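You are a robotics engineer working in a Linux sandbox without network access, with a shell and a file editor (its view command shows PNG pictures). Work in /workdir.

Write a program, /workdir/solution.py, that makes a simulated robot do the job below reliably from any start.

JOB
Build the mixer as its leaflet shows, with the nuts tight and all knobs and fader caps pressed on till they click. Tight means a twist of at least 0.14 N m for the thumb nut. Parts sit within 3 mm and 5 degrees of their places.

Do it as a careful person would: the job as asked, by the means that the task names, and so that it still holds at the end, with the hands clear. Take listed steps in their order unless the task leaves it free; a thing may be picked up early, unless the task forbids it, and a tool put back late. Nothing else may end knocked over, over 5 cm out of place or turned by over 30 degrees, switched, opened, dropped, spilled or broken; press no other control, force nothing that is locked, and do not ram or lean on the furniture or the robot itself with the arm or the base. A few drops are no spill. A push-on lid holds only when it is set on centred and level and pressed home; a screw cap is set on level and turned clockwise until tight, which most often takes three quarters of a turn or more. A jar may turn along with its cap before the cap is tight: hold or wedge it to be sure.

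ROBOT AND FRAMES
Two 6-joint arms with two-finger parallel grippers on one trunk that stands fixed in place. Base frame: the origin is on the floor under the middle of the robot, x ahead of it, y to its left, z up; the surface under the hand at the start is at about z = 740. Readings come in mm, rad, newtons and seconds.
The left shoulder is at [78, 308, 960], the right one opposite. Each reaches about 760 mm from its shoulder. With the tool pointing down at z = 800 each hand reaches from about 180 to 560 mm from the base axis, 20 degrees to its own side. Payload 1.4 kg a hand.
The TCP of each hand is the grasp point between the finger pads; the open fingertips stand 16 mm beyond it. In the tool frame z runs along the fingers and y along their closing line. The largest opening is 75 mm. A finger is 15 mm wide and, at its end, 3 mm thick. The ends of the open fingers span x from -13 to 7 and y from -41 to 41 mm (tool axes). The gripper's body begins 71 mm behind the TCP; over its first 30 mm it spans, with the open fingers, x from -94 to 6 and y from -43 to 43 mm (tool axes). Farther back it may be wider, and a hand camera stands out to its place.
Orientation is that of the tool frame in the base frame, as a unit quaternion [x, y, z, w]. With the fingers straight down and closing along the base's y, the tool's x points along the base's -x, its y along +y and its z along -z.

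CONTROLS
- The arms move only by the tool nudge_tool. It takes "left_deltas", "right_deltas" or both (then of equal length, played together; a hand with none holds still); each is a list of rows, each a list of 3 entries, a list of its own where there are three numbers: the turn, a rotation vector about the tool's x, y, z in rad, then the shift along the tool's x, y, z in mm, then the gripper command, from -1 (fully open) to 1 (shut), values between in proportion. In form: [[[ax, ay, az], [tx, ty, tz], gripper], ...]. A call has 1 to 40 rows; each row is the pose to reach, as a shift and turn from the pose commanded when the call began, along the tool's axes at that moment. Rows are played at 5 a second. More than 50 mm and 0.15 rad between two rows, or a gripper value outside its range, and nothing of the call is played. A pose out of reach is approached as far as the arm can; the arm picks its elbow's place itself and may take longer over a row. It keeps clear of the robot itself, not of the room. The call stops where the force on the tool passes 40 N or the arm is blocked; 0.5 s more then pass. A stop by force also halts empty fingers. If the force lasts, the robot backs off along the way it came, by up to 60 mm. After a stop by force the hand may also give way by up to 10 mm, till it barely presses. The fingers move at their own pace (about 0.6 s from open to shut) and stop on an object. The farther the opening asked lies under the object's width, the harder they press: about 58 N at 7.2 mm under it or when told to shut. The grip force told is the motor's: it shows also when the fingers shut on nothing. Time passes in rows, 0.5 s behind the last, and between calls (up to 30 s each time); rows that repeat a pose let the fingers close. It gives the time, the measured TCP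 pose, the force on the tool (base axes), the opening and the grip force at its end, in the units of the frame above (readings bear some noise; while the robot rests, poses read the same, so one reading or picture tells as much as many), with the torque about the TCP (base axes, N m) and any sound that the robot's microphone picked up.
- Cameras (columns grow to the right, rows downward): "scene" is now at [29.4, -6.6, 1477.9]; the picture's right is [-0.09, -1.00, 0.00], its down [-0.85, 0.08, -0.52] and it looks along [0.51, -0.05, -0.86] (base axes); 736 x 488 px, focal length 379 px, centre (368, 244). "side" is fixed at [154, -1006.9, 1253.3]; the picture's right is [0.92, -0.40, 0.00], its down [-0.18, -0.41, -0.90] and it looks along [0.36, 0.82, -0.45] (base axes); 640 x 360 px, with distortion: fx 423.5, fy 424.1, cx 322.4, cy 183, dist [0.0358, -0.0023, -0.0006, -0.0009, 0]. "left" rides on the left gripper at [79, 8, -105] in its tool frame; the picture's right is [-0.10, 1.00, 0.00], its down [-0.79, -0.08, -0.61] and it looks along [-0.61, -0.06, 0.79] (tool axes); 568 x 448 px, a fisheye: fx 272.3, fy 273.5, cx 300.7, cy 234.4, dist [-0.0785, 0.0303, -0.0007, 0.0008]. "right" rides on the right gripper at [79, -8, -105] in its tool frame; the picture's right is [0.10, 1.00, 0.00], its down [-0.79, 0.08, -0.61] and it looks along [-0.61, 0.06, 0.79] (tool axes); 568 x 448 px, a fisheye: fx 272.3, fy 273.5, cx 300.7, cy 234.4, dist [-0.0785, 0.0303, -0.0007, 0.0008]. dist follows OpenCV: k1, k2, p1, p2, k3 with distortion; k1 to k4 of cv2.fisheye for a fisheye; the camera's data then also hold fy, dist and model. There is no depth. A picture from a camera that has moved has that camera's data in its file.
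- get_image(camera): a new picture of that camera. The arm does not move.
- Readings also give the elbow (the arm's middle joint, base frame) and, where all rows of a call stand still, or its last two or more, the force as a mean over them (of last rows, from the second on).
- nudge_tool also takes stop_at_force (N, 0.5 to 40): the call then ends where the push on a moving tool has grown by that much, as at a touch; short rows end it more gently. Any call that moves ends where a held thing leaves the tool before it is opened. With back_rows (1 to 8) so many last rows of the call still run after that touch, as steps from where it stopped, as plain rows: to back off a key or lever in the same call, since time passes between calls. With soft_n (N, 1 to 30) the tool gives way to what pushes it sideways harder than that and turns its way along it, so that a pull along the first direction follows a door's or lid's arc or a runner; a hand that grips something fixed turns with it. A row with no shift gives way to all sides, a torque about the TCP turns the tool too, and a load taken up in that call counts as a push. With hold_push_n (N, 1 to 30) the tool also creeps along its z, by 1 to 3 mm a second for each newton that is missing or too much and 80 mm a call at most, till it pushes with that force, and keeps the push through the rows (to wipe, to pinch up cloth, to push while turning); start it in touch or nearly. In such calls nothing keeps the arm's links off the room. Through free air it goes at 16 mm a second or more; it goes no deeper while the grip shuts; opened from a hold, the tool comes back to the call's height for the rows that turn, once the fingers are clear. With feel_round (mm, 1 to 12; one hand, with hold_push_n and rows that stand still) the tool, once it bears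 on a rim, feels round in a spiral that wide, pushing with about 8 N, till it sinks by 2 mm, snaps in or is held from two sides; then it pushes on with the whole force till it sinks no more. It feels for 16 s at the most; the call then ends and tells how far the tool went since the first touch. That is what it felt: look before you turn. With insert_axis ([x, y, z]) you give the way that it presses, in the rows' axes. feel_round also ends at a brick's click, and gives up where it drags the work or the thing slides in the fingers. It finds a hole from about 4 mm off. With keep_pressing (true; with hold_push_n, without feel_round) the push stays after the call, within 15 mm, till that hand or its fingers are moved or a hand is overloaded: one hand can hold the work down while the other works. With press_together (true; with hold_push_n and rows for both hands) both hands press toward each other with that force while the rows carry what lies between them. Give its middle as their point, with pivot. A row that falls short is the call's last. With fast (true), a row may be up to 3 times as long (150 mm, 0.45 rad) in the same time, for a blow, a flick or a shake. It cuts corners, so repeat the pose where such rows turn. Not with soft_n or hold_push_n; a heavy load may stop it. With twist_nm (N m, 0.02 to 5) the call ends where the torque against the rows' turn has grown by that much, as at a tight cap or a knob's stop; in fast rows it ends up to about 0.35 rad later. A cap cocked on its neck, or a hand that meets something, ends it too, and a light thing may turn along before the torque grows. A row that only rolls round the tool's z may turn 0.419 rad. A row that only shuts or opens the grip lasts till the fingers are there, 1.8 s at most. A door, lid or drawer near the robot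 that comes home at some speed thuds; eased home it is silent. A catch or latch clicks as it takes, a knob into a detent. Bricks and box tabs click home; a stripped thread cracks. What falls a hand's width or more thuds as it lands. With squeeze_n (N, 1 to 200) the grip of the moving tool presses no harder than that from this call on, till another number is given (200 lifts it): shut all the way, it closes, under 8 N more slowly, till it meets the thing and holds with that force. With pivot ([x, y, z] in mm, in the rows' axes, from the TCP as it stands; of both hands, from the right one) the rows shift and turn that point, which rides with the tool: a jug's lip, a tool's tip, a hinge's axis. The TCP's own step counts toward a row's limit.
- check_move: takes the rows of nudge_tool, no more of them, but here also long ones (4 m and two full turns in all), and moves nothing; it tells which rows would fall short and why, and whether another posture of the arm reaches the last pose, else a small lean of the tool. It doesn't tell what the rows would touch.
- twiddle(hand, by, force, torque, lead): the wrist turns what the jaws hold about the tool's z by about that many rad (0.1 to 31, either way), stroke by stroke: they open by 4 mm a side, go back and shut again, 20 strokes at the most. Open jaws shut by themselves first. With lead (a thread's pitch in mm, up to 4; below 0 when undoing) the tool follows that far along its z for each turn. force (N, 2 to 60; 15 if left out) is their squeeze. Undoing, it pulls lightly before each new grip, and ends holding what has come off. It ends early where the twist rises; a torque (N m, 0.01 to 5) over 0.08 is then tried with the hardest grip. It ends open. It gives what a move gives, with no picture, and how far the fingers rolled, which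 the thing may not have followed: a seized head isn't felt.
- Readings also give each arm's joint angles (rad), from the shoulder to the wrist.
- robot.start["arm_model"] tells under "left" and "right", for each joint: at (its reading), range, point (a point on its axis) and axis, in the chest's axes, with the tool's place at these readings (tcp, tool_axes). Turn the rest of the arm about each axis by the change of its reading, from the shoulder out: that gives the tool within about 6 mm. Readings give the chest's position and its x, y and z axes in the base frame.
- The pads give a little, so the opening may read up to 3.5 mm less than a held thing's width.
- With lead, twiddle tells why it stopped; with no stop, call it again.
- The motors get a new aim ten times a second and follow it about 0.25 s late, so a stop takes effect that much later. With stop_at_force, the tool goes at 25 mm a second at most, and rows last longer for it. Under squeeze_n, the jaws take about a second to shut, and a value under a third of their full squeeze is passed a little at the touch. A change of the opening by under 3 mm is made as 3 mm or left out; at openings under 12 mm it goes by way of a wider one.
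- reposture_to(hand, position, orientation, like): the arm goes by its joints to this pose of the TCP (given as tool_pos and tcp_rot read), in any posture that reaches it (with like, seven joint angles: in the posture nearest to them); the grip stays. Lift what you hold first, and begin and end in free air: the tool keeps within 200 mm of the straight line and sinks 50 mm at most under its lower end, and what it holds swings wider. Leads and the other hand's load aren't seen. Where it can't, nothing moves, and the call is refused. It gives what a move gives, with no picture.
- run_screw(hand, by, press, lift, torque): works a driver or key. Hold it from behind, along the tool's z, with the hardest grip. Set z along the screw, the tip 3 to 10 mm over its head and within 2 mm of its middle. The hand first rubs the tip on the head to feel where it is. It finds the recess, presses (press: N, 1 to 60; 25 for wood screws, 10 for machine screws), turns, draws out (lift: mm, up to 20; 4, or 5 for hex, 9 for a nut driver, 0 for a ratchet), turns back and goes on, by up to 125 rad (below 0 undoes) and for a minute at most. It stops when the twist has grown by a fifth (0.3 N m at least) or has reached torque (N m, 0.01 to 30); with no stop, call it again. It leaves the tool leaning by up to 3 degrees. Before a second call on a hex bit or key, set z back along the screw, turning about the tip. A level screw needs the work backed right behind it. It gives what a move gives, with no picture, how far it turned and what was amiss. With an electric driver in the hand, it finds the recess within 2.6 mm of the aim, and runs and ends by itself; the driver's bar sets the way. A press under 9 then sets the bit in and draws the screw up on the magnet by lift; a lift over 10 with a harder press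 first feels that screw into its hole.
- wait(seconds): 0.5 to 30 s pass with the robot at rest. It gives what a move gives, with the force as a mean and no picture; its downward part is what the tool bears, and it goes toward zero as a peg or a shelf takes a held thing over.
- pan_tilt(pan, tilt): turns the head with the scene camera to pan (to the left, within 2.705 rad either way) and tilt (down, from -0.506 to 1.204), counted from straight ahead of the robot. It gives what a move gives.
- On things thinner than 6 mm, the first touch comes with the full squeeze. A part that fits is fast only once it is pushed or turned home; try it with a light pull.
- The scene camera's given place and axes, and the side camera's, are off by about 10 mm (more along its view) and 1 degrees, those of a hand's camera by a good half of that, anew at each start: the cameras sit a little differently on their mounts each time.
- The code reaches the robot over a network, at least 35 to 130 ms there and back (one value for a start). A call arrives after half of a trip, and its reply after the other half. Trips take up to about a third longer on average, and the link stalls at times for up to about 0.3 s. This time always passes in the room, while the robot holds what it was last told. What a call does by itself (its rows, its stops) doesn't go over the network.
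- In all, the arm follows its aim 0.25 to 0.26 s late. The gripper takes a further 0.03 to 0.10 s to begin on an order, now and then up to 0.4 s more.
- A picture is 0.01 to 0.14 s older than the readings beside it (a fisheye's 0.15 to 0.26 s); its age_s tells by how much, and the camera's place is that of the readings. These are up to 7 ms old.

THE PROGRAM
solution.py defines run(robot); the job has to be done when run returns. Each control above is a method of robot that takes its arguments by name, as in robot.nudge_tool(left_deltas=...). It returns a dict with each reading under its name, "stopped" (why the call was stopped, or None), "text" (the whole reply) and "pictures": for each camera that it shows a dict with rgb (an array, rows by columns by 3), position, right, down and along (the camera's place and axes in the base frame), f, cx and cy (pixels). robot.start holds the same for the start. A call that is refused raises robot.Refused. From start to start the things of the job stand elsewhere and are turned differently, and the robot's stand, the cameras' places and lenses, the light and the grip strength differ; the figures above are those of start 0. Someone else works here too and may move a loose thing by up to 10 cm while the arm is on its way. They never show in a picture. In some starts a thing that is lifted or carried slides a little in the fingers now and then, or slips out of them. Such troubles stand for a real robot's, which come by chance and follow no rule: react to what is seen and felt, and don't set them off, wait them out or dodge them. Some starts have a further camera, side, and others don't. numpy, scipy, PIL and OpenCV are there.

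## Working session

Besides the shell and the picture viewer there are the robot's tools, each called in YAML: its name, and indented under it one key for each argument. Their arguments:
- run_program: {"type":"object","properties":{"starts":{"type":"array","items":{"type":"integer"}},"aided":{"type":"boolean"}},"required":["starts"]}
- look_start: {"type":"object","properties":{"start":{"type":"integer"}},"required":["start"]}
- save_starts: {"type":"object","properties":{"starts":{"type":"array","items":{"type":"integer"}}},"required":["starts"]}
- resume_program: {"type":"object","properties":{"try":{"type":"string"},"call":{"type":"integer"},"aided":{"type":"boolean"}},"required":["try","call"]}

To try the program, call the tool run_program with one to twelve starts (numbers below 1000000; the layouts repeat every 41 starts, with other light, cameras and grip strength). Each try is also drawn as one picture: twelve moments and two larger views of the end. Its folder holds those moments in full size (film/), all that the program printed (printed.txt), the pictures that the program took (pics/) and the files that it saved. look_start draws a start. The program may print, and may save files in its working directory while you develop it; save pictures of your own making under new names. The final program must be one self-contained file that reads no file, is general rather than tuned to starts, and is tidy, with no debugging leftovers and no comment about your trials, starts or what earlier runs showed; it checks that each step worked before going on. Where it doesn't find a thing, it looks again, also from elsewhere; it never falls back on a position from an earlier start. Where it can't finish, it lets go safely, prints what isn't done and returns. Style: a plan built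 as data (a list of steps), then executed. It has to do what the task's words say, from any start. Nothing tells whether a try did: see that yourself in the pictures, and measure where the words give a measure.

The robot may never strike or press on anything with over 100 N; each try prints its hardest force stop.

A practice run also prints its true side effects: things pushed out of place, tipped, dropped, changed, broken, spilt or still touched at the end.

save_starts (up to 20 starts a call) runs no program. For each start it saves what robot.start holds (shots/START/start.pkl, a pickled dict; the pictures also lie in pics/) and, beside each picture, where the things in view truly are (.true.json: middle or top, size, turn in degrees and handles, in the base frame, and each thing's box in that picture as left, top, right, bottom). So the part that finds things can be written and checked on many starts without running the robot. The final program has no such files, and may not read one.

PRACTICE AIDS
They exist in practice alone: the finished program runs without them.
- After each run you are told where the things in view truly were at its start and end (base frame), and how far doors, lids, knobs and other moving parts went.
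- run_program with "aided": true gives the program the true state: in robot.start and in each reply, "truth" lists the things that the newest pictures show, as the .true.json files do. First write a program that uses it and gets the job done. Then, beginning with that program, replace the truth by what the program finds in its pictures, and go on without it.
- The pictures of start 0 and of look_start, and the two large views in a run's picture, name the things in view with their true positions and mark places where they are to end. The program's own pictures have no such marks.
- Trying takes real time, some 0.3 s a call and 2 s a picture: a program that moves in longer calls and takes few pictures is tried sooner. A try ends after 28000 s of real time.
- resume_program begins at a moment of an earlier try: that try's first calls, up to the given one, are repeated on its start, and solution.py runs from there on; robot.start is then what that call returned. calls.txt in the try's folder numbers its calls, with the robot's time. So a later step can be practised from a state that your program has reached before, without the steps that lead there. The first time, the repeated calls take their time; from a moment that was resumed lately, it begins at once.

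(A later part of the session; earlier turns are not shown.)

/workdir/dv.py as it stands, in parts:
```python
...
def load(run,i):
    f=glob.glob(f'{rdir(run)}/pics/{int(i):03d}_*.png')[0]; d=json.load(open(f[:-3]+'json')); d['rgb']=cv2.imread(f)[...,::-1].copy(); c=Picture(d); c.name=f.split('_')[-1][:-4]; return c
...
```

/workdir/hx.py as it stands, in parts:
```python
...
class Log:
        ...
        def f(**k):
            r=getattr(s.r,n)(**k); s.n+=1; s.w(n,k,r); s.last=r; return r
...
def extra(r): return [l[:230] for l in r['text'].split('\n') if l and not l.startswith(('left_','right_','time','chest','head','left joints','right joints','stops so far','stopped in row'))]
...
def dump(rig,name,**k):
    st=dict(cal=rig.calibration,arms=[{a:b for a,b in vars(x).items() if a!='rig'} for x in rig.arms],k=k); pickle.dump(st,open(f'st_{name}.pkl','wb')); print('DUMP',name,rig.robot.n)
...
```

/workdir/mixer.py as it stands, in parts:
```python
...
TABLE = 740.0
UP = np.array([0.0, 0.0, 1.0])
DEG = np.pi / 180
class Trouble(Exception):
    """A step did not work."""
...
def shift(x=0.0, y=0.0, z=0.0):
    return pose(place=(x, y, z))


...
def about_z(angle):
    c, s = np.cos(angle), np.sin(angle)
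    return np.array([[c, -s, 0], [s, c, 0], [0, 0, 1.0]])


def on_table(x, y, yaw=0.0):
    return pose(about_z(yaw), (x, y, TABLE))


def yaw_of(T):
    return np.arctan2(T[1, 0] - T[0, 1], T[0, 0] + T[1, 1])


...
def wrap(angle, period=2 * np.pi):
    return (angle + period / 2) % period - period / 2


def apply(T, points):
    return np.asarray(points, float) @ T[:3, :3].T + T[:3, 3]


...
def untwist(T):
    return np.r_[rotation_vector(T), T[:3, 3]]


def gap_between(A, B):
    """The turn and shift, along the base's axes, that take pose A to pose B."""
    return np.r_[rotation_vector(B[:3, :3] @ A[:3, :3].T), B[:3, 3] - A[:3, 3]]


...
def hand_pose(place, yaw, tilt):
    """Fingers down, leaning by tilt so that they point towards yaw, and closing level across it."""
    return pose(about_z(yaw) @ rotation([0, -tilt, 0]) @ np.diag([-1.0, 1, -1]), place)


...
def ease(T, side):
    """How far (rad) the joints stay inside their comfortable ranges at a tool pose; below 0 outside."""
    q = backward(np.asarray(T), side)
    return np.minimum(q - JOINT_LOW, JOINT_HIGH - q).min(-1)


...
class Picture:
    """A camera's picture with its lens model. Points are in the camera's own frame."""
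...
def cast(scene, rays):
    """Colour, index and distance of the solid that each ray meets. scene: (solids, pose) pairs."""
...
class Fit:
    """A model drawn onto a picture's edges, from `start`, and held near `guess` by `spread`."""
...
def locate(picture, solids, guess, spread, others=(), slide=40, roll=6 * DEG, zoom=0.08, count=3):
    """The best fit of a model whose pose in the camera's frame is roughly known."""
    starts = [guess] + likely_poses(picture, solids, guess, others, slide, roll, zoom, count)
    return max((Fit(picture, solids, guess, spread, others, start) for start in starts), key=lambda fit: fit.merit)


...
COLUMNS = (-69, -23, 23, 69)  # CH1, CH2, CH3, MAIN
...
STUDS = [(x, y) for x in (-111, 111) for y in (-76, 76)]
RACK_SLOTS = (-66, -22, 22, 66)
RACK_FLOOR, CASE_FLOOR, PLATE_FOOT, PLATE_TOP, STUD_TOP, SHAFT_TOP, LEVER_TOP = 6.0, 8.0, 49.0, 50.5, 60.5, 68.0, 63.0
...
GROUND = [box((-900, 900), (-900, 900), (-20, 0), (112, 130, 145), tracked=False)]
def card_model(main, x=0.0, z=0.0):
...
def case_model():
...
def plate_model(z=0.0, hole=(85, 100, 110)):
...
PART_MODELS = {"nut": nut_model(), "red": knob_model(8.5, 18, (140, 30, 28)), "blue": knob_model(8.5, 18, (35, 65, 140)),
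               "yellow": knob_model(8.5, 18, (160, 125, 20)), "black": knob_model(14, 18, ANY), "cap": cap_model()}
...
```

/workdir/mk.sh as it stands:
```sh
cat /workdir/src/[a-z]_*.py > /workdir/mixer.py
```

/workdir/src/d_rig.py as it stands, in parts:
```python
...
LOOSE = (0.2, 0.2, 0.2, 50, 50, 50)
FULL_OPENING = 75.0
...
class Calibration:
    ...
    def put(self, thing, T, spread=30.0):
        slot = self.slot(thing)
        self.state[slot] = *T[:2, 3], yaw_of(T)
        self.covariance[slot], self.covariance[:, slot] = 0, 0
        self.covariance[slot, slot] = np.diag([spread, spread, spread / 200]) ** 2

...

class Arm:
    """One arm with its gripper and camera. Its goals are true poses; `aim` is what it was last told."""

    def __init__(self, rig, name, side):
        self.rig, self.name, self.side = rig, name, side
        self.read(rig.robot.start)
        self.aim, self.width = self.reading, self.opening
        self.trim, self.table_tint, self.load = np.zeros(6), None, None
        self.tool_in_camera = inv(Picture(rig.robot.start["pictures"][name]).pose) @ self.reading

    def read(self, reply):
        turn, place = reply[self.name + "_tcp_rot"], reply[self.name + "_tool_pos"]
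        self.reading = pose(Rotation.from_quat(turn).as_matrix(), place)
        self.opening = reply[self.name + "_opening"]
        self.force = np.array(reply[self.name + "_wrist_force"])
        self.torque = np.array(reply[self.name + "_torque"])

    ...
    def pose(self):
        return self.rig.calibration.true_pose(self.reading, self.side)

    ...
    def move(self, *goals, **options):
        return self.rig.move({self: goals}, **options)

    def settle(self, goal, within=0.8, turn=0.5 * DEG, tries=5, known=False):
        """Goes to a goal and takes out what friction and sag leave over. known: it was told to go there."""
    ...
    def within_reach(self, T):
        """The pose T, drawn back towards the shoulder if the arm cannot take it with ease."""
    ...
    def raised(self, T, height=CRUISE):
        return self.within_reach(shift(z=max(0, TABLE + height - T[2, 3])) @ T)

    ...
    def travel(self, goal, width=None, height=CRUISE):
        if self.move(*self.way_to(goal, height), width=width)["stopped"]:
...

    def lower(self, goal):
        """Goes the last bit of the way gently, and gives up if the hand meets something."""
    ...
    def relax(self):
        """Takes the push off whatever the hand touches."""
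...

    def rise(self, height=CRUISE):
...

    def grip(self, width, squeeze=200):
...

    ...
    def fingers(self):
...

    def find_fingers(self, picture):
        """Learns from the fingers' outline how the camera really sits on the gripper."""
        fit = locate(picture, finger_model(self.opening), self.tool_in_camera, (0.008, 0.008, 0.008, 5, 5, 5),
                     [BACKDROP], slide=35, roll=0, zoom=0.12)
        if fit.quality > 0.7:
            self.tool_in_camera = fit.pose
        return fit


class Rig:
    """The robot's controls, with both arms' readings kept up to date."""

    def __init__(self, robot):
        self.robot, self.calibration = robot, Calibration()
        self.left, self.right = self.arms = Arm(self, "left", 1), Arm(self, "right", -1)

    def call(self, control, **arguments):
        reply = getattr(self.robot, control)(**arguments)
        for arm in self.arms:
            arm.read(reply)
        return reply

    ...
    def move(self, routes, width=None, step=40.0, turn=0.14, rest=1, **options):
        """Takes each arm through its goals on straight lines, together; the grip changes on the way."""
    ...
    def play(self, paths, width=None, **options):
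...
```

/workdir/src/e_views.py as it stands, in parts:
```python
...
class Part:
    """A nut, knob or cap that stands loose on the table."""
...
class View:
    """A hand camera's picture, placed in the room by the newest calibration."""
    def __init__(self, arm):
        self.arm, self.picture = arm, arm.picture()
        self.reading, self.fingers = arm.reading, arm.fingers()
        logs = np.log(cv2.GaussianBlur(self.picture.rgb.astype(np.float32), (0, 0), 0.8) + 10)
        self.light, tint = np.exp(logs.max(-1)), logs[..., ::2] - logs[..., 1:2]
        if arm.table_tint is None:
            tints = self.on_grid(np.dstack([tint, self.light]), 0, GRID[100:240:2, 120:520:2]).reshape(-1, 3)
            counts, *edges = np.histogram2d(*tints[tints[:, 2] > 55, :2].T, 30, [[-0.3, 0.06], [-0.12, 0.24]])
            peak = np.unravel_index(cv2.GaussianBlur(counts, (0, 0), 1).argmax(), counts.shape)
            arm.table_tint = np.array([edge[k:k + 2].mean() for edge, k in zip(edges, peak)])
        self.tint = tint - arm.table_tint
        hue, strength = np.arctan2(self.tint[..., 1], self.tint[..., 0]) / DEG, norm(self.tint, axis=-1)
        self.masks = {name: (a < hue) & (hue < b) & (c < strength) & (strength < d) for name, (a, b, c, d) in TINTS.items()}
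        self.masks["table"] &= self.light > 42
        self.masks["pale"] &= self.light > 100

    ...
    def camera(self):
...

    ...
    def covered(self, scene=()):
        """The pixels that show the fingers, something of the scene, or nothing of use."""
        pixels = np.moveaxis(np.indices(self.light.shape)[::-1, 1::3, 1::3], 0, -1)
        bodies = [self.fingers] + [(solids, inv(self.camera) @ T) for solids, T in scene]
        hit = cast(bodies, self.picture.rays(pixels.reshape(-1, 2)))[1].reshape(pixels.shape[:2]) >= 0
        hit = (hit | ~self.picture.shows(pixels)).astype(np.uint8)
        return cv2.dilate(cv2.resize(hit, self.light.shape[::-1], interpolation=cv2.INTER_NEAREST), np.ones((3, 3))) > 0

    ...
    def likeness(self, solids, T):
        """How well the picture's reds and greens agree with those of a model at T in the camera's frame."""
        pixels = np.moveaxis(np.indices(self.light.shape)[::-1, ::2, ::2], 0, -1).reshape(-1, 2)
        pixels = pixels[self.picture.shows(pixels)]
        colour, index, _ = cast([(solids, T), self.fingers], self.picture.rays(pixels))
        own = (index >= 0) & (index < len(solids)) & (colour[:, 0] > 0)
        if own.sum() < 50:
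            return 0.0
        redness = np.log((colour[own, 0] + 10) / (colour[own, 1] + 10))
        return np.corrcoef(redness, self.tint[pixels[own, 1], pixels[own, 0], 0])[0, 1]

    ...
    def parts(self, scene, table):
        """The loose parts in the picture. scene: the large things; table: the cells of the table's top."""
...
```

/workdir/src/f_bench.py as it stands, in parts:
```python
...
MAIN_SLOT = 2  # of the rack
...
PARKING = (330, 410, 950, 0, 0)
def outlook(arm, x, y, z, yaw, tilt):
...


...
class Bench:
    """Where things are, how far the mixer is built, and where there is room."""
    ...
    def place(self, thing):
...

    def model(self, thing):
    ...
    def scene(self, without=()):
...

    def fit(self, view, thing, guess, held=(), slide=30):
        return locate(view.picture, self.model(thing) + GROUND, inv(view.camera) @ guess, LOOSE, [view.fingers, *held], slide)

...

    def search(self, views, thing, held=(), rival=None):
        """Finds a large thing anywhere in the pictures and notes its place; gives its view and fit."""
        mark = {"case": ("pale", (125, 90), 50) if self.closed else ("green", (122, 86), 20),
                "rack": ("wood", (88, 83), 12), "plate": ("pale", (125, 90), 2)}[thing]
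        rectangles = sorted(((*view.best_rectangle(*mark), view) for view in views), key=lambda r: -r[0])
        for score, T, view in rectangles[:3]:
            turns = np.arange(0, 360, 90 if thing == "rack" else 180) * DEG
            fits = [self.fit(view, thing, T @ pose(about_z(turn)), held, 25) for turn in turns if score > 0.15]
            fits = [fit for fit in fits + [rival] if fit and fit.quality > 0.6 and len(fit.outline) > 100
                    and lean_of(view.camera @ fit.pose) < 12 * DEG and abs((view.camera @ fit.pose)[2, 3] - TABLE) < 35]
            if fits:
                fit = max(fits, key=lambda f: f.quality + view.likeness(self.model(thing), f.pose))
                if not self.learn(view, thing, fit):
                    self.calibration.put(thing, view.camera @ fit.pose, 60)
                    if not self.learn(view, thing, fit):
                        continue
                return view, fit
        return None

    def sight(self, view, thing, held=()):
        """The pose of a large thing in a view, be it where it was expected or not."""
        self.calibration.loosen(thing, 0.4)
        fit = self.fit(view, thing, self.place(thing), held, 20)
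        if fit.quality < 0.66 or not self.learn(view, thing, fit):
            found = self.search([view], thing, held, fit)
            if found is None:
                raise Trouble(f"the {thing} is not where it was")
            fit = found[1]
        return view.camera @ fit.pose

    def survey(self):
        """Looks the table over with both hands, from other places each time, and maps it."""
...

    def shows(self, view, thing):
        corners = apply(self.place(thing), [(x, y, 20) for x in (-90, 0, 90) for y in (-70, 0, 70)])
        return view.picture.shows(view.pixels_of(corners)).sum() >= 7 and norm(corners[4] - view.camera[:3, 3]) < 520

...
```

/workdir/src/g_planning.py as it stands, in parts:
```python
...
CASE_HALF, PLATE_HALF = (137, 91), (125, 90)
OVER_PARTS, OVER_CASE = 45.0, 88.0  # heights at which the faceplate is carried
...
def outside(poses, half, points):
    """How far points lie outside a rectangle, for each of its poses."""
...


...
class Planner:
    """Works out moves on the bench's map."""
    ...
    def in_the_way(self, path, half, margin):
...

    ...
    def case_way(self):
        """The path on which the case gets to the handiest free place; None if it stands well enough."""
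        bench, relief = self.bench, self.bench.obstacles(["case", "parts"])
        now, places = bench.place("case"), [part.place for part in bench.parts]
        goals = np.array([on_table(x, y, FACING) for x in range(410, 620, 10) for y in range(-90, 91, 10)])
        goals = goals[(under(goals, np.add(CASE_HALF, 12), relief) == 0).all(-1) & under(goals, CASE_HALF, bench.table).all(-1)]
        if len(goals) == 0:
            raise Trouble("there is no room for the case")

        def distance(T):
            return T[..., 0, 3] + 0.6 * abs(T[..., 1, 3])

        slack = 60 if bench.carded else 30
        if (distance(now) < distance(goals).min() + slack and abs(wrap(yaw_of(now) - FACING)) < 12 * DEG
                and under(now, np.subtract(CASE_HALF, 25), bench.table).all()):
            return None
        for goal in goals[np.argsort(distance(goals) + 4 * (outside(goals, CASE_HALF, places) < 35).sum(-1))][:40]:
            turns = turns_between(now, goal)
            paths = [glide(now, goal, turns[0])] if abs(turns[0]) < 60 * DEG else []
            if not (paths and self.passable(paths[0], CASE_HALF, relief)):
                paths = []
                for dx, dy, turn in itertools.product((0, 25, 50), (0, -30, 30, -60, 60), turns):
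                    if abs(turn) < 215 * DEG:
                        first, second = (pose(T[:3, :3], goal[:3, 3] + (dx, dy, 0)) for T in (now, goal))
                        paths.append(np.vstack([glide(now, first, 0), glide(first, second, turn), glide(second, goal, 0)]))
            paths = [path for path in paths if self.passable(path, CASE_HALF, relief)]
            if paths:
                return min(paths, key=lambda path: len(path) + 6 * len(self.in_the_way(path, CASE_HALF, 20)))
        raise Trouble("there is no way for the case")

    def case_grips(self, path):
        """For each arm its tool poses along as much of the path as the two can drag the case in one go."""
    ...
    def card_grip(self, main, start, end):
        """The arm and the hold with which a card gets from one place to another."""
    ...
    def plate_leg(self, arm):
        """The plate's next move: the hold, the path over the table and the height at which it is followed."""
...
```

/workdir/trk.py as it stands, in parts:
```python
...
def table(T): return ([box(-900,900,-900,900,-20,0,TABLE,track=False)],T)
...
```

```bash
cd /workdir; python3 - <<'E'
p='src/d_rig.py'; s=open(p).read()
s=s.replace('''class Arm:
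''','''class Load:
    """What a hand holds: its model, its pose in the tool's frame and where it was taken from."""

    def __init__(self, kind, solids, hold, origin):
        self.kind, self.solids, self.pose, self.origin = kind, solids, inv(hold), origin


class Arm:
''')
s=s.replace('''    def find_fingers(self, picture):''','''    def carried(self):
        return [(self.load.solids, self.tool_in_camera @ self.load.pose)] if self.load else []

    def find_fingers(self, picture):''')
s=s.replace('''        return fit


class Rig:''','''

class Rig:''')
s=s.replace('''    def call(self, control, **arguments):''','''    def other(self, arm):
        return self.left if arm is self.right else self.right

    def call(self, control, **arguments):''')
open(p,'w').write(s)

p='src/e_views.py'; s=open(p).read()
s=s.replace("self.reading, self.fingers = arm.reading, arm.fingers()","self.reading, self.fingers, self.held = arm.reading, arm.fingers(), arm.carried()")
s=s.replace("bodies = [self.fingers] + [(solids","bodies = [self.fingers, *self.held] + [(solids")
s=s.replace("colour, index, _ = cast([(solids, T), self.fingers], ","colour, index, _ = cast([(solids, T), self.fingers, *self.held], ")
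open(p,'w').write(s)

p='src/f_bench.py'; s=open(p).read()
s=s.replace('''    def fit(self, view, thing, guess, held=(), slide=30):
        return locate(view.picture, self.model(thing) + GROUND, inv(view.camera) @ guess, LOOSE, [view.fingers, *held], slide)''',
'''    def fit(self, view, thing, guess, slide=30):
        return locate(view.picture, self.model(thing) + GROUND, inv(view.camera) @ guess, LOOSE, [view.fingers, *view.held], slide)''')
s=s.replace("def search(self, views, thing, held=(), rival=None):","def search(self, views, thing, rival=None):")
s=s.replace("T @ pose(about_z(turn)), held, 25)","T @ pose(about_z(turn)), 25)")
s=s.replace("def sight(self, view, thing, held=()):","def sight(self, view, thing):")
s=s.replace("self.place(thing), held, 20)","self.place(thing), 20)")
s=s.replace("self.search([view], thing, held, fit)","self.search([view], thing, fit)")
s=s.replace('''    def shows(self, view, thing):''','''    def notice(self, view):
        """Brings the loose parts that a view shows up to date, and gives them."""
        noticed = []
        for seen in view.parts(self.scene(), self.table):
            nearest = min(self.parts, key=lambda part: norm(part.place - seen.place), default=None)
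            if nearest is None or norm(nearest.place - seen.place) > 20:
                if seen.weight > 1.5:
                    self.parts.append(seen)
                    noticed.append(seen)
            elif nearest.kind == seen.kind and seen.weight > 1.5 and nearest not in noticed:
                nearest.pose = seen.pose
                noticed.append(nearest)
        return noticed

    def shows(self, view, thing):''')
open(p,'w').write(s)

p='src/g_planning.py'; s=open(p).read()
s=s.replace("return T[..., 0, 3] + 0.6 * abs(T[..., 1, 3])","return np.maximum(T[..., 0, 3], 425) + 0.6 * abs(T[..., 1, 3])")
s=s.replace("distance(goals) + 4 * (outside(goals, CASE_HALF, places) < 35).sum(-1)","distance(goals) + 5 * (outside(goals, CASE_HALF, places) < 24).sum(-1)")
s=s.replace("slack = 60 if bench.carded else 30","slack = 60 if bench.carded else 40")
open(p,'w').write(s)
E
cat > src/h_work.py <<'E'
# ---------------------------------------------------------------- handling the large things

class Handling:
    """Takes, carries and sets down things, always by what the hand's camera shows just before."""

    def __init__(self, robot):
        self.rig = Rig(robot)
        self.bench = Bench(self.rig)
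        self.planner = Planner(self.bench)
        for arm in self.rig.arms:
            arm.find_fingers(Picture(robot.start["pictures"][arm.name]))

    def park(self, arm):
        goal = outlook(arm, *PARKING)
        if norm(gap_between(arm.pose, goal)[3:]) > 40:
            arm.travel(goal)

    def hover(self, arm, thing, hold, height, within=1.0, width=None):
        """Brings the hand to a height over its hold on a large thing; gives the thing's pose as seen from there."""
        arm.travel(arm.raised(self.bench.place(thing) @ hold), width)
        for _ in range(6):
            seen = self.bench.sight(View(arm), thing)
            goal = shift(z=height) @ seen @ hold
            miss = gap_between(arm.pose, goal)
            if norm(miss[3:]) < within + 1 and norm(miss[:3]) < 1.5 * DEG:
                return seen
            if ease(goal, arm.side) < -0.15:
                raise Trouble(f"the {thing} is out of reach")
            if norm(miss[3:5]) > 12:
                arm.travel(goal)
            arm.settle(goal, within, known=norm(miss[3:5]) > 12)
        raise Trouble(f"the hand does not come to rest over the {thing}")

    def close_on(self, arm, load, least, most, squeeze=200):
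        arm.grip(0, squeeze)
        if not least < arm.opening < most:
            raise Trouble(f"the fingers missed the {load.kind}")
        arm.load = load

    def let_go(self, arm, width):
        arm.relax()
        arm.grip(width)
        arm.load = None
        arm.rise()

    def pick(self, part, transfer):
        """Takes a loose part off the table."""
        arm = transfer.arm
        self.park(self.rig.other(arm))
        arm.travel(arm.within_reach(shift(z=24) @ part.pose @ transfer.take), transfer.width + 12)
        for _ in range(3):
            before = part.pose
            if part not in self.bench.notice(View(arm)):
                raise Trouble(f"the {part.kind} part is not where it was")
            yaw = wrap(yaw_of(part.pose) - yaw_of(before), np.pi) if part.kind == "cap" else 0.0
            part.pose = on_table(*part.place, yaw_of(before) + yaw)
            arm.settle(arm.within_reach(shift(z=17) @ part.pose @ transfer.take), 1.5, 1.5 * DEG, 3)
            if norm(part.place - before[:2, 3]) < 5:
                break
        arm.lower(part.pose @ transfer.take)
        self.close_on(arm, Load(part.kind, PART_MODELS[part.kind], transfer.leave, part.pose), transfer.width - 4.5, transfer.width + 3)
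        self.bench.parts.remove(part)
        arm.rise()

    def set_down(self, arm, spot):
        """Stands the part in a hand on the table."""
        goal, kind = spot @ inv(arm.load.pose), arm.load.kind
        arm.travel(arm.within_reach(shift(z=22) @ goal))
        arm.settle(shift(z=5) @ goal, 2, 1 * DEG, 2)
        arm.move(shift(z=-3) @ goal, step=3)
        self.let_go(arm, arm.opening + 14)
        self.bench.parts.append(Part(kind, spot))
        return self.bench.parts[-1]

    def clear(self, path, half):
        """Moves the loose parts out of a large thing's path."""
        for _ in range(24):
            options = []
            for part in self.planner.in_the_way(path, half, 20):
                spots = self.planner.spots(part, lambda places: outside(path, half, places).min(0) > 36)
                transfers = ((self.planner.transfer(part, spot, 8), spot) for spot in spots[:120:3])
                options += itertools.islice(((t, spot, part) for t, spot in transfers if np.isfinite(t.cost)), 1)
                if options:
                    break
            if not options:
                return
            transfer, spot, part = options[0]
            self.pick(part, transfer)
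            self.set_down(transfer.arm, spot)

    def place_case(self):
        """Draws the case within easy reach of both hands, its faders' side towards the robot."""
        for _ in range(8):
            path = self.planner.case_way()
            if path is None:
                return
            self.clear(path, CASE_HALF)
            self.drag_case(path)
        raise Trouble("the case does not get to its place")

    def drag_case(self, path):
        tracks, arms = self.planner.case_grips(path), self.rig.arms
        self.rig.move({arm: [arm.raised(arm.pose), arm.raised(tracks[arm][0])] for arm in arms}, 22)
        for arm in arms:
            hold = inv(path[0]) @ tracks[arm][0]
            goal = self.hover(arm, "case", hold, 14, 1.5) @ hold
            if norm(gap_between(goal, tracks[arm][0])[3:]) > 20:
                raise Trouble("the case has been moved")
            arm.lower(goal)
            tracks[arm] = shift(*gap_between(tracks[arm][0], goal)[3:]) @ tracks[arm]
        self.rig.play({arm: [arm.aim] * 3 for arm in arms}, 0, squeeze_n=200)
        if not all(1.5 < arm.opening < 12 for arm in arms):
            raise Trouble("the fingers missed the case")
        stopped = self.rig.move(tracks, step=14, rest=3)["stopped"]
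        self.rig.move({arm: [arm.pose] for arm in arms}, step=5)
        self.rig.play({arm: [arm.aim] * 3 for arm in arms}, 22)
        reached = norm(tracks[arms[0]][:, :3, 3] - arms[0].pose[:3, 3], axis=1).argmin()
        self.rig.move({arm: [arm.within_reach(shift(z=22) @ arm.pose), arm.raised(arm.pose)] for arm in arms}, step=20)
        self.rig.calibration.put("case", path[reached])
        for arm in arms:
            self.bench.sight(View(arm), "case")
        if stopped:
            raise Trouble("the case stuck on its way")

    def fit_card(self, column):
        """Moves a card from the rack into its slot in the case."""
        bench, main = self.bench, column == 3
        if column in bench.carded:
            return
        self.place_case()
        slot = MAIN_SLOT if main else min(bench.racked - {MAIN_SLOT})
        start, end = shift(RACK_SLOTS[slot], 0, RACK_FLOOR), shift(COLUMNS[column], 0, CASE_FLOOR)
        arm, hold = self.planner.card_grip(main, bench.place("rack") @ start, bench.place("case") @ end)
        self.park(self.rig.other(arm))
        goal = self.hover(arm, "rack", start @ hold, 44, width=26) @ start @ hold
        arm.lower(goal)
        self.close_on(arm, Load("card", card_model(main), hold, slot), *((0.4, 4) if main else (6, 13)))
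        bench.racked.remove(slot)
        arm.move(shift(z=30) @ goal, arm.within_reach(shift(z=65) @ goal), step=12)
        self.slide_in(arm, "case", end)
        bench.carded.add(column)
        self.check_card(arm, column)

    def slide_in(self, arm, thing, seat):
        """Lowers the card in a hand into a slot, presses it home and lets go."""
        for _ in range(4):
            goal = self.hover(arm, thing, seat @ inv(arm.load.pose), 42, 0.8) @ seat @ inv(arm.load.pose)
            arm.move(goal, step=5)
            if gap_between(goal, arm.pose)[5] < 8:
                arm.move(shift(z=-10) @ goal, step=3, rest=2)
                if gap_between(goal, arm.pose)[5] < 2.5:
                    return self.let_go(arm, 26)
            arm.relax()
            arm.move(arm.within_reach(shift(z=62) @ goal), step=12)
        raise Trouble("the card does not go into its slot")

    def check_card(self, arm, column):
        view = View(arm)
        seat = inv(view.camera) @ self.bench.sight(view, "case") @ shift(COLUMNS[column], 0, CASE_FLOOR)
        others = case_model() + [s for k in self.bench.carded - {column} for s in card_model(k == 3, COLUMNS[k], CASE_FLOOR)]
        fit = Fit(view.picture, card_model(column == 3), seat, (0.02, 0.03, 0.02, 3, 3, 3),
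                  [view.fingers, (others, seat @ shift(-COLUMNS[column], 0, -CASE_FLOOR))], reaches=(6, 4, 2.5, 2), spacing=2.5)
        print("card", column, round(fit.quality, 2), untwist(inv(seat) @ fit.pose) * [57, 57, 57, 1, 1, 1])

    def fit_plate(self):
        """Brings the faceplate within reach, in several moves if need be, and lays it on the case."""
        bench = self.bench
        for _ in range(6):
            if bench.closed:
                return
            self.place_case()
            arm = self.rig.left if bench.place("plate")[1, 3] > bench.place("case")[1, 3] else self.rig.right
            hold, path, height = self.planner.plate_leg(arm)
            if height == OVER_CASE:
                self.lay_plate(arm, hold, path)
            else:
                self.clear(path[-1:] if height else path, PLATE_HALF)
                self.park(self.rig.other(arm))
                self.take_plate(arm, hold, path[0], height)
                self.carry_plate(arm, path, height)
                self.leave_plate(arm, path[-1])
        raise Trouble("the faceplate does not get onto the case")

    def take_plate(self, arm, hold, expected, height):
        seen = self.hover(arm, "plate", hold, 36 if height else 20, 1.5, 28)
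        if norm(gap_between(seen, expected)[3:5]) > 20:
            raise Trouble("the faceplate has been moved")
        arm.lower(seen @ hold)
        self.close_on(arm, Load("plate", plate_model(), hold, self.bench.place("plate")), 3, 14)
        if height:
            arm.move(arm.within_reach(shift(z=OVER_PARTS) @ seen @ hold), step=10)
            view = View(arm)
            fit = locate(view.picture, plate_model(), view.held[0][1], (0.1, 0.1, 0.1, 10, 10, 10), [view.fingers], 25)
            held = inv(arm.tool_in_camera) @ fit.pose
            if fit.quality < 0.6 or (arm.pose @ held)[2, 3] < TABLE + 15:
                raise Trouble("the faceplate does not hang in the fingers")
            arm.load.pose = held

    def carry_plate(self, arm, path, height):
        goals = [arm.within_reach(shift(z=height) @ T @ inv(arm.load.pose)) for T in path]
        if arm.move(*goals, step=20 if height else 12, rest=3)["stopped"]:
            raise Trouble("the faceplate met something")

    def leave_plate(self, arm, place):
        arm.move(shift(z=-3) @ place @ inv(arm.load.pose), step=6, rest=2)
        self.rig.calibration.put("plate", arm.pose @ arm.load.pose)
        self.let_go(arm, 28)
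        self.bench.sight(View(arm), "plate")

    def lay_plate(self, arm, hold, path):
        """One hand lays the faceplate over the shafts and studs while the other one's camera watches."""
        bench, watcher = self.bench, self.rig.other(arm)
        self.park(arm)
        post = bench.place("case") @ hand_pose((-120 * watcher.side, -40, 165), 90 * DEG, 20 * DEG)
        watcher.travel(watcher.within_reach(post), FULL_OPENING)
        self.take_plate(arm, hold, path[0], OVER_CASE)
        case = bench.sight(View(watcher), "case")
        if norm(gap_between(case, path[-1])[3:5]) > 20:
            raise Trouble("the case has been moved")
        self.carry_plate(arm, path, OVER_CASE)

        def watch():
            view = View(watcher)
            fit = locate(view.picture, plate_model(), inv(view.camera) @ arm.pose @ arm.load.pose, LOOSE, [view.fingers], 25)
            if fit.quality < 0.55:
                raise Trouble("the faceplate is not to be seen over the case")
            arm.load.pose = inv(arm.pose) @ view.camera @ fit.pose
            print("plate", round(fit.quality, 2), untwist(inv(case) @ view.camera @ fit.pose) * [57, 57, 57, 1, 1, 1])
            return inv(case) @ view.camera @ fit.pose

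        def goal(height):
            return case @ shift(z=height) @ inv(arm.load.pose)

        corners = np.array([(x, y, 0) for x, y in STUDS])
        watch()
        for _ in range(5):
            for _ in range(5):
                arm.settle(goal(SHAFT_TOP + 5), 0.6, 0.3 * DEG, 4)
                off = apply(watch(), corners) - corners - (SHAFT_TOP + 5) * UP
                if norm(off[:, :2], axis=1).max() < 1.1 and abs(off[:, 2]).max() < 3:
                    break
            for height in (STUD_TOP + 3, PLATE_FOOT + 4, PLATE_FOOT - 5):
                arm.move(goal(height), step=3, rest=2)
                if apply(watch(), corners)[:, 2].max() > max(height + 7, PLATE_FOOT + 3):
                    break
            else:
                self.let_go(arm, 28)
                return self.check_plate(watcher)
            arm.move(goal(SHAFT_TOP + 10), step=5)
            watch()
        raise Trouble("the faceplate does not go over the shafts")

    def check_plate(self, arm):
        self.bench.closed = True
        view = View(arm)
        seat = inv(view.camera) @ self.bench.sight(view, "case") @ shift(z=PLATE_FOOT)
        fit = Fit(view.picture, plate_model(), seat, LOOSE, [view.fingers])
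        print("closed", round(fit.quality, 2), untwist(inv(seat) @ fit.pose) * [57, 57, 57, 1, 1, 1])


E
cat >> hx.py <<'E'
import functools,traceback
def trace(robot,cls,names,fmt=None):
    for n in names:
        def wrap_(f,n=n):
            @functools.wraps(f)
            def g(self,*a,**k):
                n0=robot.n
                try: r=f(self,*a,**k)
                except Exception as e: print(f'[{n0}-{robot.n}] {n} RAISED {e!r}'); raise
                print(f'[{n0}-{robot.n}]',n,*[short(x) for x in a],'->',short(r) if r is not None else ''); return r
            return g
        setattr(cls,n,wrap_(getattr(cls,n)))
def short(x):
    if isinstance(x,Arm): return x.name[0].upper()+'(op%.1f)'%x.opening
    if isinstance(x,Part): return '%s(%.0f,%.0f)'%(x.kind,*x.place)
    if isinstance(x,Transfer): return 'T(%s,%.0f,w%d,tilt%.0f)'%(x.arm.name[0],x.cost,x.width,np.arccos(-x.take[2,2])/DEG)
    if isinstance(x,Load): return x.kind
    if isinstance(x,View): return 'v'+x.arm.name[0]
    if isinstance(x,np.ndarray) and x.shape==(4,4): return '(%.1f,%.1f,%.1f;%.1f)'%(*x[:3,3],yaw_of(x)/DEG)
    if isinstance(x,np.ndarray) and x.ndim==3: return 'path%d>%s'%(len(x),short(x[-1]))
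    if isinstance(x,float): return '%.2f'%x
    if isinstance(x,(tuple,list)): return '['+' '.join(short(y) for y in x)+']'
    return str(x)[:60]
def verbose(robot):
    old=Bench.learn
    def learn(self,view,thing,fit):
        before=self.place(thing); ok=old(self,view,thing,fit); W=view.camera@fit.pose; d=gap_between(self.place(thing),W); j=gap_between(before,self.place(thing))
        if self.table is not None or not ok: print('    see',thing,view.arm.name[0],'#%d'%robot.n,'q%.2f'%fit.quality,len(fit.outline),'' if ok else 'REJECTED','mis%.0f'%self.calibration.misfit,'jump',j[3:5].round(1),'res',d[3:].round(1),(d[:3]/DEG).round(1))
        return ok
    Bench.learn=learn
    oc=Rig.call
    def call(self,control,**k):
        r=oc(self,control,**k); e=[x for x in extra(r) if not x.startswith('The grip now')]
        if r.get('stopped') or e: print('    #%d'%robot.n,(r.get('stopped') or '')[:150],*e)
        return r
    Rig.call=call
def keep(w,name):
    pickle.dump(dict(bench={k:v for k,v in vars(w.bench).items() if k!='rig'},arms=[{a:b for a,b in vars(x).items() if a!='rig'} for x in w.rig.arms]),open(f'st_{name}.pkl','wb')); print('KEEP',name,w.rig.robot.n)
def revive(cls,robot,path):
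    st=pickle.load(open(path,'rb')); w=cls.__new__(cls); rig=w.rig=Rig.__new__(Rig); rig.robot=robot; rig.calibration=st['bench']['calibration']; rig.arms=[]
    for d in st['arms']: a=Arm.__new__(Arm); vars(a).update(d); a.rig=rig; rig.arms.append(a)
    rig.left,rig.right=rig.arms; w.bench=Bench(rig); vars(w.bench).update(st['bench']); w.planner=Planner(w.bench); return w
E
cat > solution.py <<'E'
import sys; sys.path.insert(0,'/workdir')
from hx import *
def run(robot):
    robot=Log(robot); verbose(robot)
    trace(robot,Handling,'hover close_on pick set_down drag_case fit_card slide_in take_plate carry_plate leave_plate lay_plate'.split())
    w=Handling(robot); w.bench.survey(); print([short(p) for p in w.bench.parts])
    try:
        w.place_case()
        for k in range(4): w.fit_card(k)
        keep(w,'cards')
        w.fit_plate()
        for a in w.rig.arms: w.park(a)
        keep(w,'plate')
    except Exception: traceback.print_exc(file=sys.stdout)
E
sh mk.sh; python3 -c "import hx"
```

```text
(no output)
```

run_program:
  starts: [7]
  aided: true

```text
start 7: the program ran to its end; ended at 301 s after 234 calls; force stops 0; side effects: none; picture: runs/018_start7/film.png
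truly, at the start (base frame, mm): mixer case middle [596.0, 14.0, 770.0], turned -89.0 degrees; channel card middle [579.0, 363.0, 776.0], turned -92.0 degrees; channel card middle [574.0, 231.0, 776.0], turned -92.0 degrees; channel card middle [578.0, 319.0, 776.0], turned -92.0 degrees; main card middle [576.0, 275.0, 776.0], turned -92.0 degrees; faceplate middle [744.0, -406.0, 758.0], turned -95.0 degrees; thumb nut middle [454.0, 222.0, 746.0], turned -88.0 degrees; thumb nut middle [401.0, 208.0, 746.0], turned 56.0 degrees; thumb nut middle [452.0, -88.0, 746.0], turned 82.0 degrees; thumb nut middle [475.0, -354.0, 746.0], turned 153.0 degrees; red knob middle [382.0, 113.0, 749.0], turned -2.0 degrees; red knob middle [380.0, 261.0, 749.0], turned 33.0 degrees; red knob middle [402.0, -167.0, 749.0], turned -149.0 degrees; blue knob middle [697.0, 328.0, 749.0], turned -92.0 degrees; blue knob middle [500.0, -158.0, 749.0], turned -164.0 degrees; blue knob middle [429.0, 103.0, 749.0], turned 170.0 degrees
truly, at the end (base frame, mm): mixer case middle [478.0, 4.0, 770.0], turned -91.0 degrees; channel card middle [579.0, 363.0, 776.0], turned -92.0 degrees; channel card middle [574.0, 231.0, 776.0], turned -92.0 degrees; channel card middle [578.0, 319.0, 776.0], turned -92.0 degrees; main card middle [576.0, 275.0, 776.0], turned -92.0 degrees; faceplate middle [744.0, -406.0, 758.0], turned -95.0 degrees; thumb nut middle [454.0, 222.0, 746.0], turned -88.0 degrees; thumb nut middle [401.0, 208.0, 746.0], turned 56.0 degrees; thumb nut middle [391.0, -225.0, 746.0], turned 83.0 degrees; thumb nut middle [475.0, -354.0, 746.0], turned 153.0 degrees; red knob middle [386.0, 371.0, 749.0], turned 43.0 degrees; red knob middle [380.0, 261.0, 749.0],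 turned 33.0 degrees; red knob middle [402.0, -167.0, 749.0], turned -149.0 degrees; blue knob middle [697.0, 328.0, 749.0], turned -92.0 degrees; blue knob middle [500.0, -158.0, 749.0], turned -164.0 degrees; blue knob middle [386.0, 312.0, 749.0], turned -130.0 degrees
7] [0.  0.2 0.1]
    see case l #177 q0.79 772  mis1 jump [0.1 0. ] res [-0.   0.3 -0. ] [0.  0.2 0. ]
[173-177] hover L(op22.1) case (-111.0,-74.8,68.5;89.1) 14 1.50 -> (473.2,-0.7,740.0;-90.8)
    see case r #181 q0.75 836  mis2 jump [ 0.1 -0.2] res [ 0.6 -0.4  1.2] [ 0.1 -0.  -0.1]
    see case r #185 q0.72 673  mis0 jump [-0. -0.] res [-0.1 -0.   0.4] [ 0.1  0.  -0. ]
[179-185] hover R(op22.1) case (111.0,-74.8,68.5;89.1) 14 1.50 -> (473.3,-1.3,740.4;-91.0)
    see case l #193 q0.81 911  mis2 jump [-0.1 -0.9] res [-0.3  0.1  1.1] [ 0.   0.1 -0. ]
    see case r #194 q0.82 826  mis2 jump [0.  0.8] res [-0.2  1.   1. ] [ 0.1 -0.   0.1]
[172-194] drag_case path3>(450.0,0.0,740.0;-90.0) -> 
    see case l #197 q0.79 916  mis2 jump [0.2 0.1] res [-0.   0.1  0.9] [-0.   0.2  0. ]
    see case l #200 q0.77 803  mis1 jump [-0.  -0.2] res [-0.3 -0.4  0.3] [-0.   0.1 -0. ]
[195-200] hover L(op22.1) case (-111.0,-74.8,68.5;0.0) 14 1.50 -> (472.7,-1.7,740.3;-90.9)
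    see case r #204 q0.76 821  mis1 jump [ 0.1 -0.2] res [ 0.4 -0.6  0.4] [-0.  0. -0.]
    see case r #206 q0.69 685  mis1 jump [-0.  -0.2] res [ 0.  -0.1 -0.1] [ 0.2  0.  -0. ]
[202-206] hover R(op22.1) case (111.0,-74.8,68.5;0.0) 14 1.50 -> (473.2,-1.7,739.9;-90.9)
    see case l #214 q0.82 908  mis2 jump [ 0.2 -1. ] res [-0.2  0.1  1.2] [ 0.   0.1 -0. ]
    see case r #215 q0.83 858  mis1 jump [0.  0.7] res [0.  0.5 0.7] [-0.1 -0.1  0. ]
[194-215] drag_case path3>(450.0,0.0,740.0;-90.0) -> 
    see case l #218 q0.81 905  mis2 jump [0.3 0.4] res [0.5 0.9 0.2] [0.1 0.1 0.1]
    see case l #221 q0.77 789  mis1 jump [0.2 0. ] res [0.  0.2 0.1] [0.  0.2 0. ]
[216-221] hover L(op22.1) case (-111.0,-74.8,68.5;0.0) 14 1.50 -> (473.6,-0.6,740.1;-90.8)
    see case r #224 q0.74 846  mis2 jump [-0.2 -0.5] res [-0.3 -0.8  0.4] [ 0.1  0.1 -0.1]
    see case r #226 q0.71 685  mis1 jump [-0.1 -0.2] res [-0.2 -0.3 -0. ] [ 0.2  0.1 -0. ]
[222-226] hover R(op22.1) case (111.0,-74.8,68.5;0.0) 14 1.50 -> (473.1,-1.8,740.0;-91.0)
    see case l #233 q0.83 894  mis1 jump [-0.3 -1.2] res [-0.2  0.   0.6] [ 0.   0.1 -0. ]
    see case r #234 q0.83 837  mis1 jump [0.6 0.2] res [0.4 0.4 1. ] [ 0.1 -0.   0. ]
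[215-234] drag_case path3>(450.0,0.0,740.0;-90.0) -> 
Traceback (most recent call last):
  File "solution.py", line 8, in run
    w.place_case()
    ~~~~~~~~~~~~^^
  File "/workdir/mixer.py", line 1416, in place_case
    raise Trouble("the case does not get to its place")
mixer.Trouble: the case does not get to its place
```

```bash
cd /workdir; cut -c1-170 runs/018_start7/printed.txt | head -70
```

```text
    see case r #22 q0.87 874 REJECTED mis3283 jump [0. 0.] res [602.8  20.2  10.3] [  2.7   0.4 -90.1]
    see case l #22 q0.79 265 REJECTED mis114 jump [0. 0.] res [-5.7  1.9  3.1] [ 1.2 -0.8  1. ]
    see rack l #22 q0.76 631 REJECTED mis110625 jump [0. 0.] res [575.6 294.2   1.9] [  0.2  -0.1 -92.9]
    see plate r #22 q0.89 173 REJECTED mis222518 jump [0. 0.] res [ 739.4 -410.7    0.3] [ -0.4   0.3 -94.8]
['red(398,-172)', 'blue(423,102)', 'nut(449,220)', 'red(376,109)', 'black(441,-206)', 'cap(448,324)', 'blue(495,-163)', 'nut(447,-93)', 'red(374,256)', 'nut(394,204)', 'y
[27-28] close_on L(op16.2) blue 12.50 20 -> 
[22-29] pick blue(423,99) T(l,1,w17,tilt0) -> 
[29-35] set_down L(op30.2) (385.0,310.0,740.0;-90.0) -> blue(385,310)
[39-40] close_on L(op15.8) red 12.50 20 -> 
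[35-41] pick red(379,109) T(l,0,w17,tilt0) -> 
[41-47] set_down L(op30.0) (385.0,370.0,740.0;-90.0) -> red(385,370)
[53-54] close_on R(op17.6) nut 14.50 22 -> 
[47-55] pick nut(444,-91) T(r,0,w19,tilt0) -> 
[55-62] set_down R(op31.7) (385.0,-230.0,740.0;-90.0) -> nut(385,-230)
[67-68] close_on R(op16.0) yellow 12.50 20 -> 
[62-69] pick yellow(384,43) T(r,2,w17,tilt0) -> 
[69-75] set_down R(op30.0) (385.0,-290.0,740.0;-90.0) -> yellow(385,-290)
    see case l #78 q0.84 912  mis9 jump [-0.  0.] res [-1.7  1.2  0.5] [0.1 0.5 0. ]
    see case l #81 q0.79 873  mis4 jump [ 0.2 -0.2] res [-0.4  0.5  0.3] [-0.1  0.4  0. ]
[76-81] hover L(op22.1) case (-111.0,-77.0,69.3;89.2) 14 1.50 -> (589.5,10.6,740.3;-89.1)
    see case r #85 q0.80 851  mis1 jump [-0.1 -0.1] res [-0.6  0.6 -0.2] [0.  0.  0.1]
    see case r #87 q0.80 823  mis2 jump [-0.2  0.1] res [-0.9  1.2 -0. ] [0.1 0.1 0.1]
[83-87] hover R(op22.1) case (111.0,-77.0,69.3;89.2) 14 1.50 -> (588.7,11.3,740.0;-89.0)
    see case l #94 q0.80 957  mis13 jump [-3.2 -2.7] res [ 0.  -1.   3.6] [-0.5 -0.  -0. ]
    see case r #95 q0.82 939  mis3 jump [-0.7  0.3] res [-0.8  0.2  1. ] [-0.   0.1  0. ]
[75-95] drag_case path13>(450.0,0.0,740.0;-90.0) -> 
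    see case l #98 q0.80 929  mis10 jump [-0.1 -0.1] res [-1.1  0.2  1.6] [0.  0.4 0. ]
    see case l #100 q0.76 853  mis3 jump [ 0.3 -0.2] res [ 0.1 -0.2  0.7] [-0.1  0.3  0. ]
[96-100] hover L(op22.1) case (-111.0,-75.9,69.0;91.2) 14 1.50 -> (481.4,-0.4,740.7;-91.1)
    see case r #104 q0.76 869  mis3 jump [-0.1 -0.2] res [-0.6 -0.4  1. ] [ 0.1  0.2 -0. ]
    see case r #107 q0.75 717  mis2 jump [-0.  -0.2] res [-0.3 -0.3  0.5] [ 0.2  0.1 -0. ]
[102-107] hover R(op22.1) case (111.0,-75.9,69.0;91.2) 14 1.50 -> (480.9,-0.8,740.5;-91.2)
    see case l #114 q0.81 935  mis7 jump [ 7.1 -1.7] res [-0.6 -0.3  2.1] [-0.1  0.3  0. ]
    see case r #115 q0.82 860  mis3 jump [0.3 0.8] res [-0.2  0.8  1.1] [0.1 0.  0.1]
[95-115] drag_case path4>(450.0,0.0,740.0;-90.0) -> 
    see case l #118 q0.80 918  mis6 jump [0.3 0.1] res [-0.4  0.5  1.2] [0.  0.4 0. ]
    see case l #120 q0.74 831  mis2 jump [ 0.2 -0.1] res [-0.  -0.1  0.6] [-0.1  0.3  0. ]
[116-120] hover L(op22.1) case (-111.0,-75.9,69.0;91.0) 14 1.50 -> (478.6,-0.8,740.6;-90.9)
    see case r #123 q0.80 765  mis2 jump [-0.2  0.3] res [-0.9  0.2  0.3] [-0.1  0.1  0.1]
    see case r #125 q0.78 707  mis2 jump [-0.3  0.2] res [-1.1  0.6 -0.1] [0.  0.1 0.1]
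[121-125] hover R(op22.1) case (110.4,-75.0,68.5;0.0) 14 1.50 -> (477.1,0.3,739.9;-90.7)
    see case l #133 q0.80 942  mis5 jump [-1.1 -1.4] res [-0.7 -0.3  1.4] [-0.1  0.3 -0. ]
    see case r #134 q0.87 774  mis2 jump [0.5 0.9] res [-0.1  0.7  0.1] [0.  0.1 0.1]
[115-134] drag_case path4>(450.0,0.0,740.0;-90.0) -> 
    see case l #137 q0.80 919  mis5 jump [0.2 0.3] res [-0.3  0.8  1. ] [0.  0.3 0.1]
    see case l #140 q0.75 838  mis2 jump [ 0.2 -0.1] res [ 0.  -0.2  0.6] [-0.1  0.2 -0. ]
[135-140] hover L(op22.1) case (-111.0,-75.9,69.0;91.2) 14 1.50 -> (477.8,-1.3,740.6;-91.2)
    see case r #143 q0.79 756  mis1 jump [ 0.2 -0.1] res [-0.3 -0.5 -0.3] [-0.   0.2  0. ]
    see case r #145 q0.80 695  mis1 jump [ 0.  -0.2] res [-0.  -0.5 -0.4] [ 0.   0.1 -0. ]
[141-145] hover R(op22.1) case (110.4,-75.0,68.5;0.0) 14 1.50 -> (478.0,-1.8,739.6;-91.2)
    see case l #152 q0.81 953  mis3 jump [ 6.3 -2.3] res [-0.4 -0.2  1.4] [-0.1  0.2 -0. ]
    see case r #153 q0.87 772  mis2 jump [0.5 1.2] res [-0.1  0.9  0.3] [-0.   0.1  0.1]
[134-153] drag_case path4>(450.0,0.0,740.0;-90.0) -> 
    see case l #156 q0.76 824  mis6 jump [-0.3 -0.3] res [-1.3 -0.1  0.8] [ 0.2  0.2 -0.1]
    see case l #159 q0.73 705  mis5 jump [-0.1 -0.2] res [-0.8  0.3  0.3] [ 0.4  0.2 -0.1]
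[154-159] hover L(op22.1) case (-110.4,-74.9,68.5;135.0) 14 1.50 -> (473.8,-2.2,740.3;-92.2)
    see case r #162 q0.80 831  mis2 jump [0.4 0.1] res [ 0.6 -0.1  0.9] [ 0.   0.1 -0. ]
    see case r #164 q0.78 681  mis1 jump [ 0.  -0.1] res [ 0.1  0.2 -0.5] [0.2 0.1 0. ]
[160-164] hover R(op22.1) case (111.0,-74.8,68.5;93.6) 14 1.50 -> (475.2,-2.4,739.5;-92.0)
    see case l #171 q0.78 804  mis4 jump [ 6.1 -0.2] res [-0.3  0.4  1.3] [0.2 0.1 0. ]
    see case r #172 q0.81 868  mis1 jump [0.1 0.6] res [-0.1  0.6  1. ] [0.1 0.  0. ]
[153-172] drag_case path4>(450.0,0.0,740.0;-90.0) -> 
    see case l #175 q0.79 897  mis2 jump [0.2 0. ] res [-0.   0.2  0.7] [0.  0.2 0.1]
    see case l #177 q0.79 772  mis1 jump [0.1 0. ] res [-0.   0.3 -0. ] [0.  0.2 0. ]
[173-177] hover L(op22.1) case (-111.0,-74.8,68.5;89.1) 14 1.50 -> (473.2,-0.7,740.0;-90.8)
    see case r #181 q0.75 836  mis2 jump [ 0.1 -0.2] res [ 0.6 -0.4  1.2] [ 0.1 -0.  -0.1]
    see case r #185 q0.72 673  mis0 jump [-0. -0.] res [-0.1 -0.   0.4] [ 0.1  0.  -0. ]
[179-185] hover R(op22.1) case (111.0,-74.8,68.5;89.1) 14 1.50 -> (473.3,-1.3,740.4;-91.0)
    see case l #193 q0.81 911  mis2 jump [-0.1 -0.9] res [-0.3  0.1  1.1] [ 0.   0.1 -0. ]
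    see case r #194 q0.82 826  mis2 jump [0.  0.8] res [-0.2  1.   1. ] [ 0.1 -0.   0.1]
```

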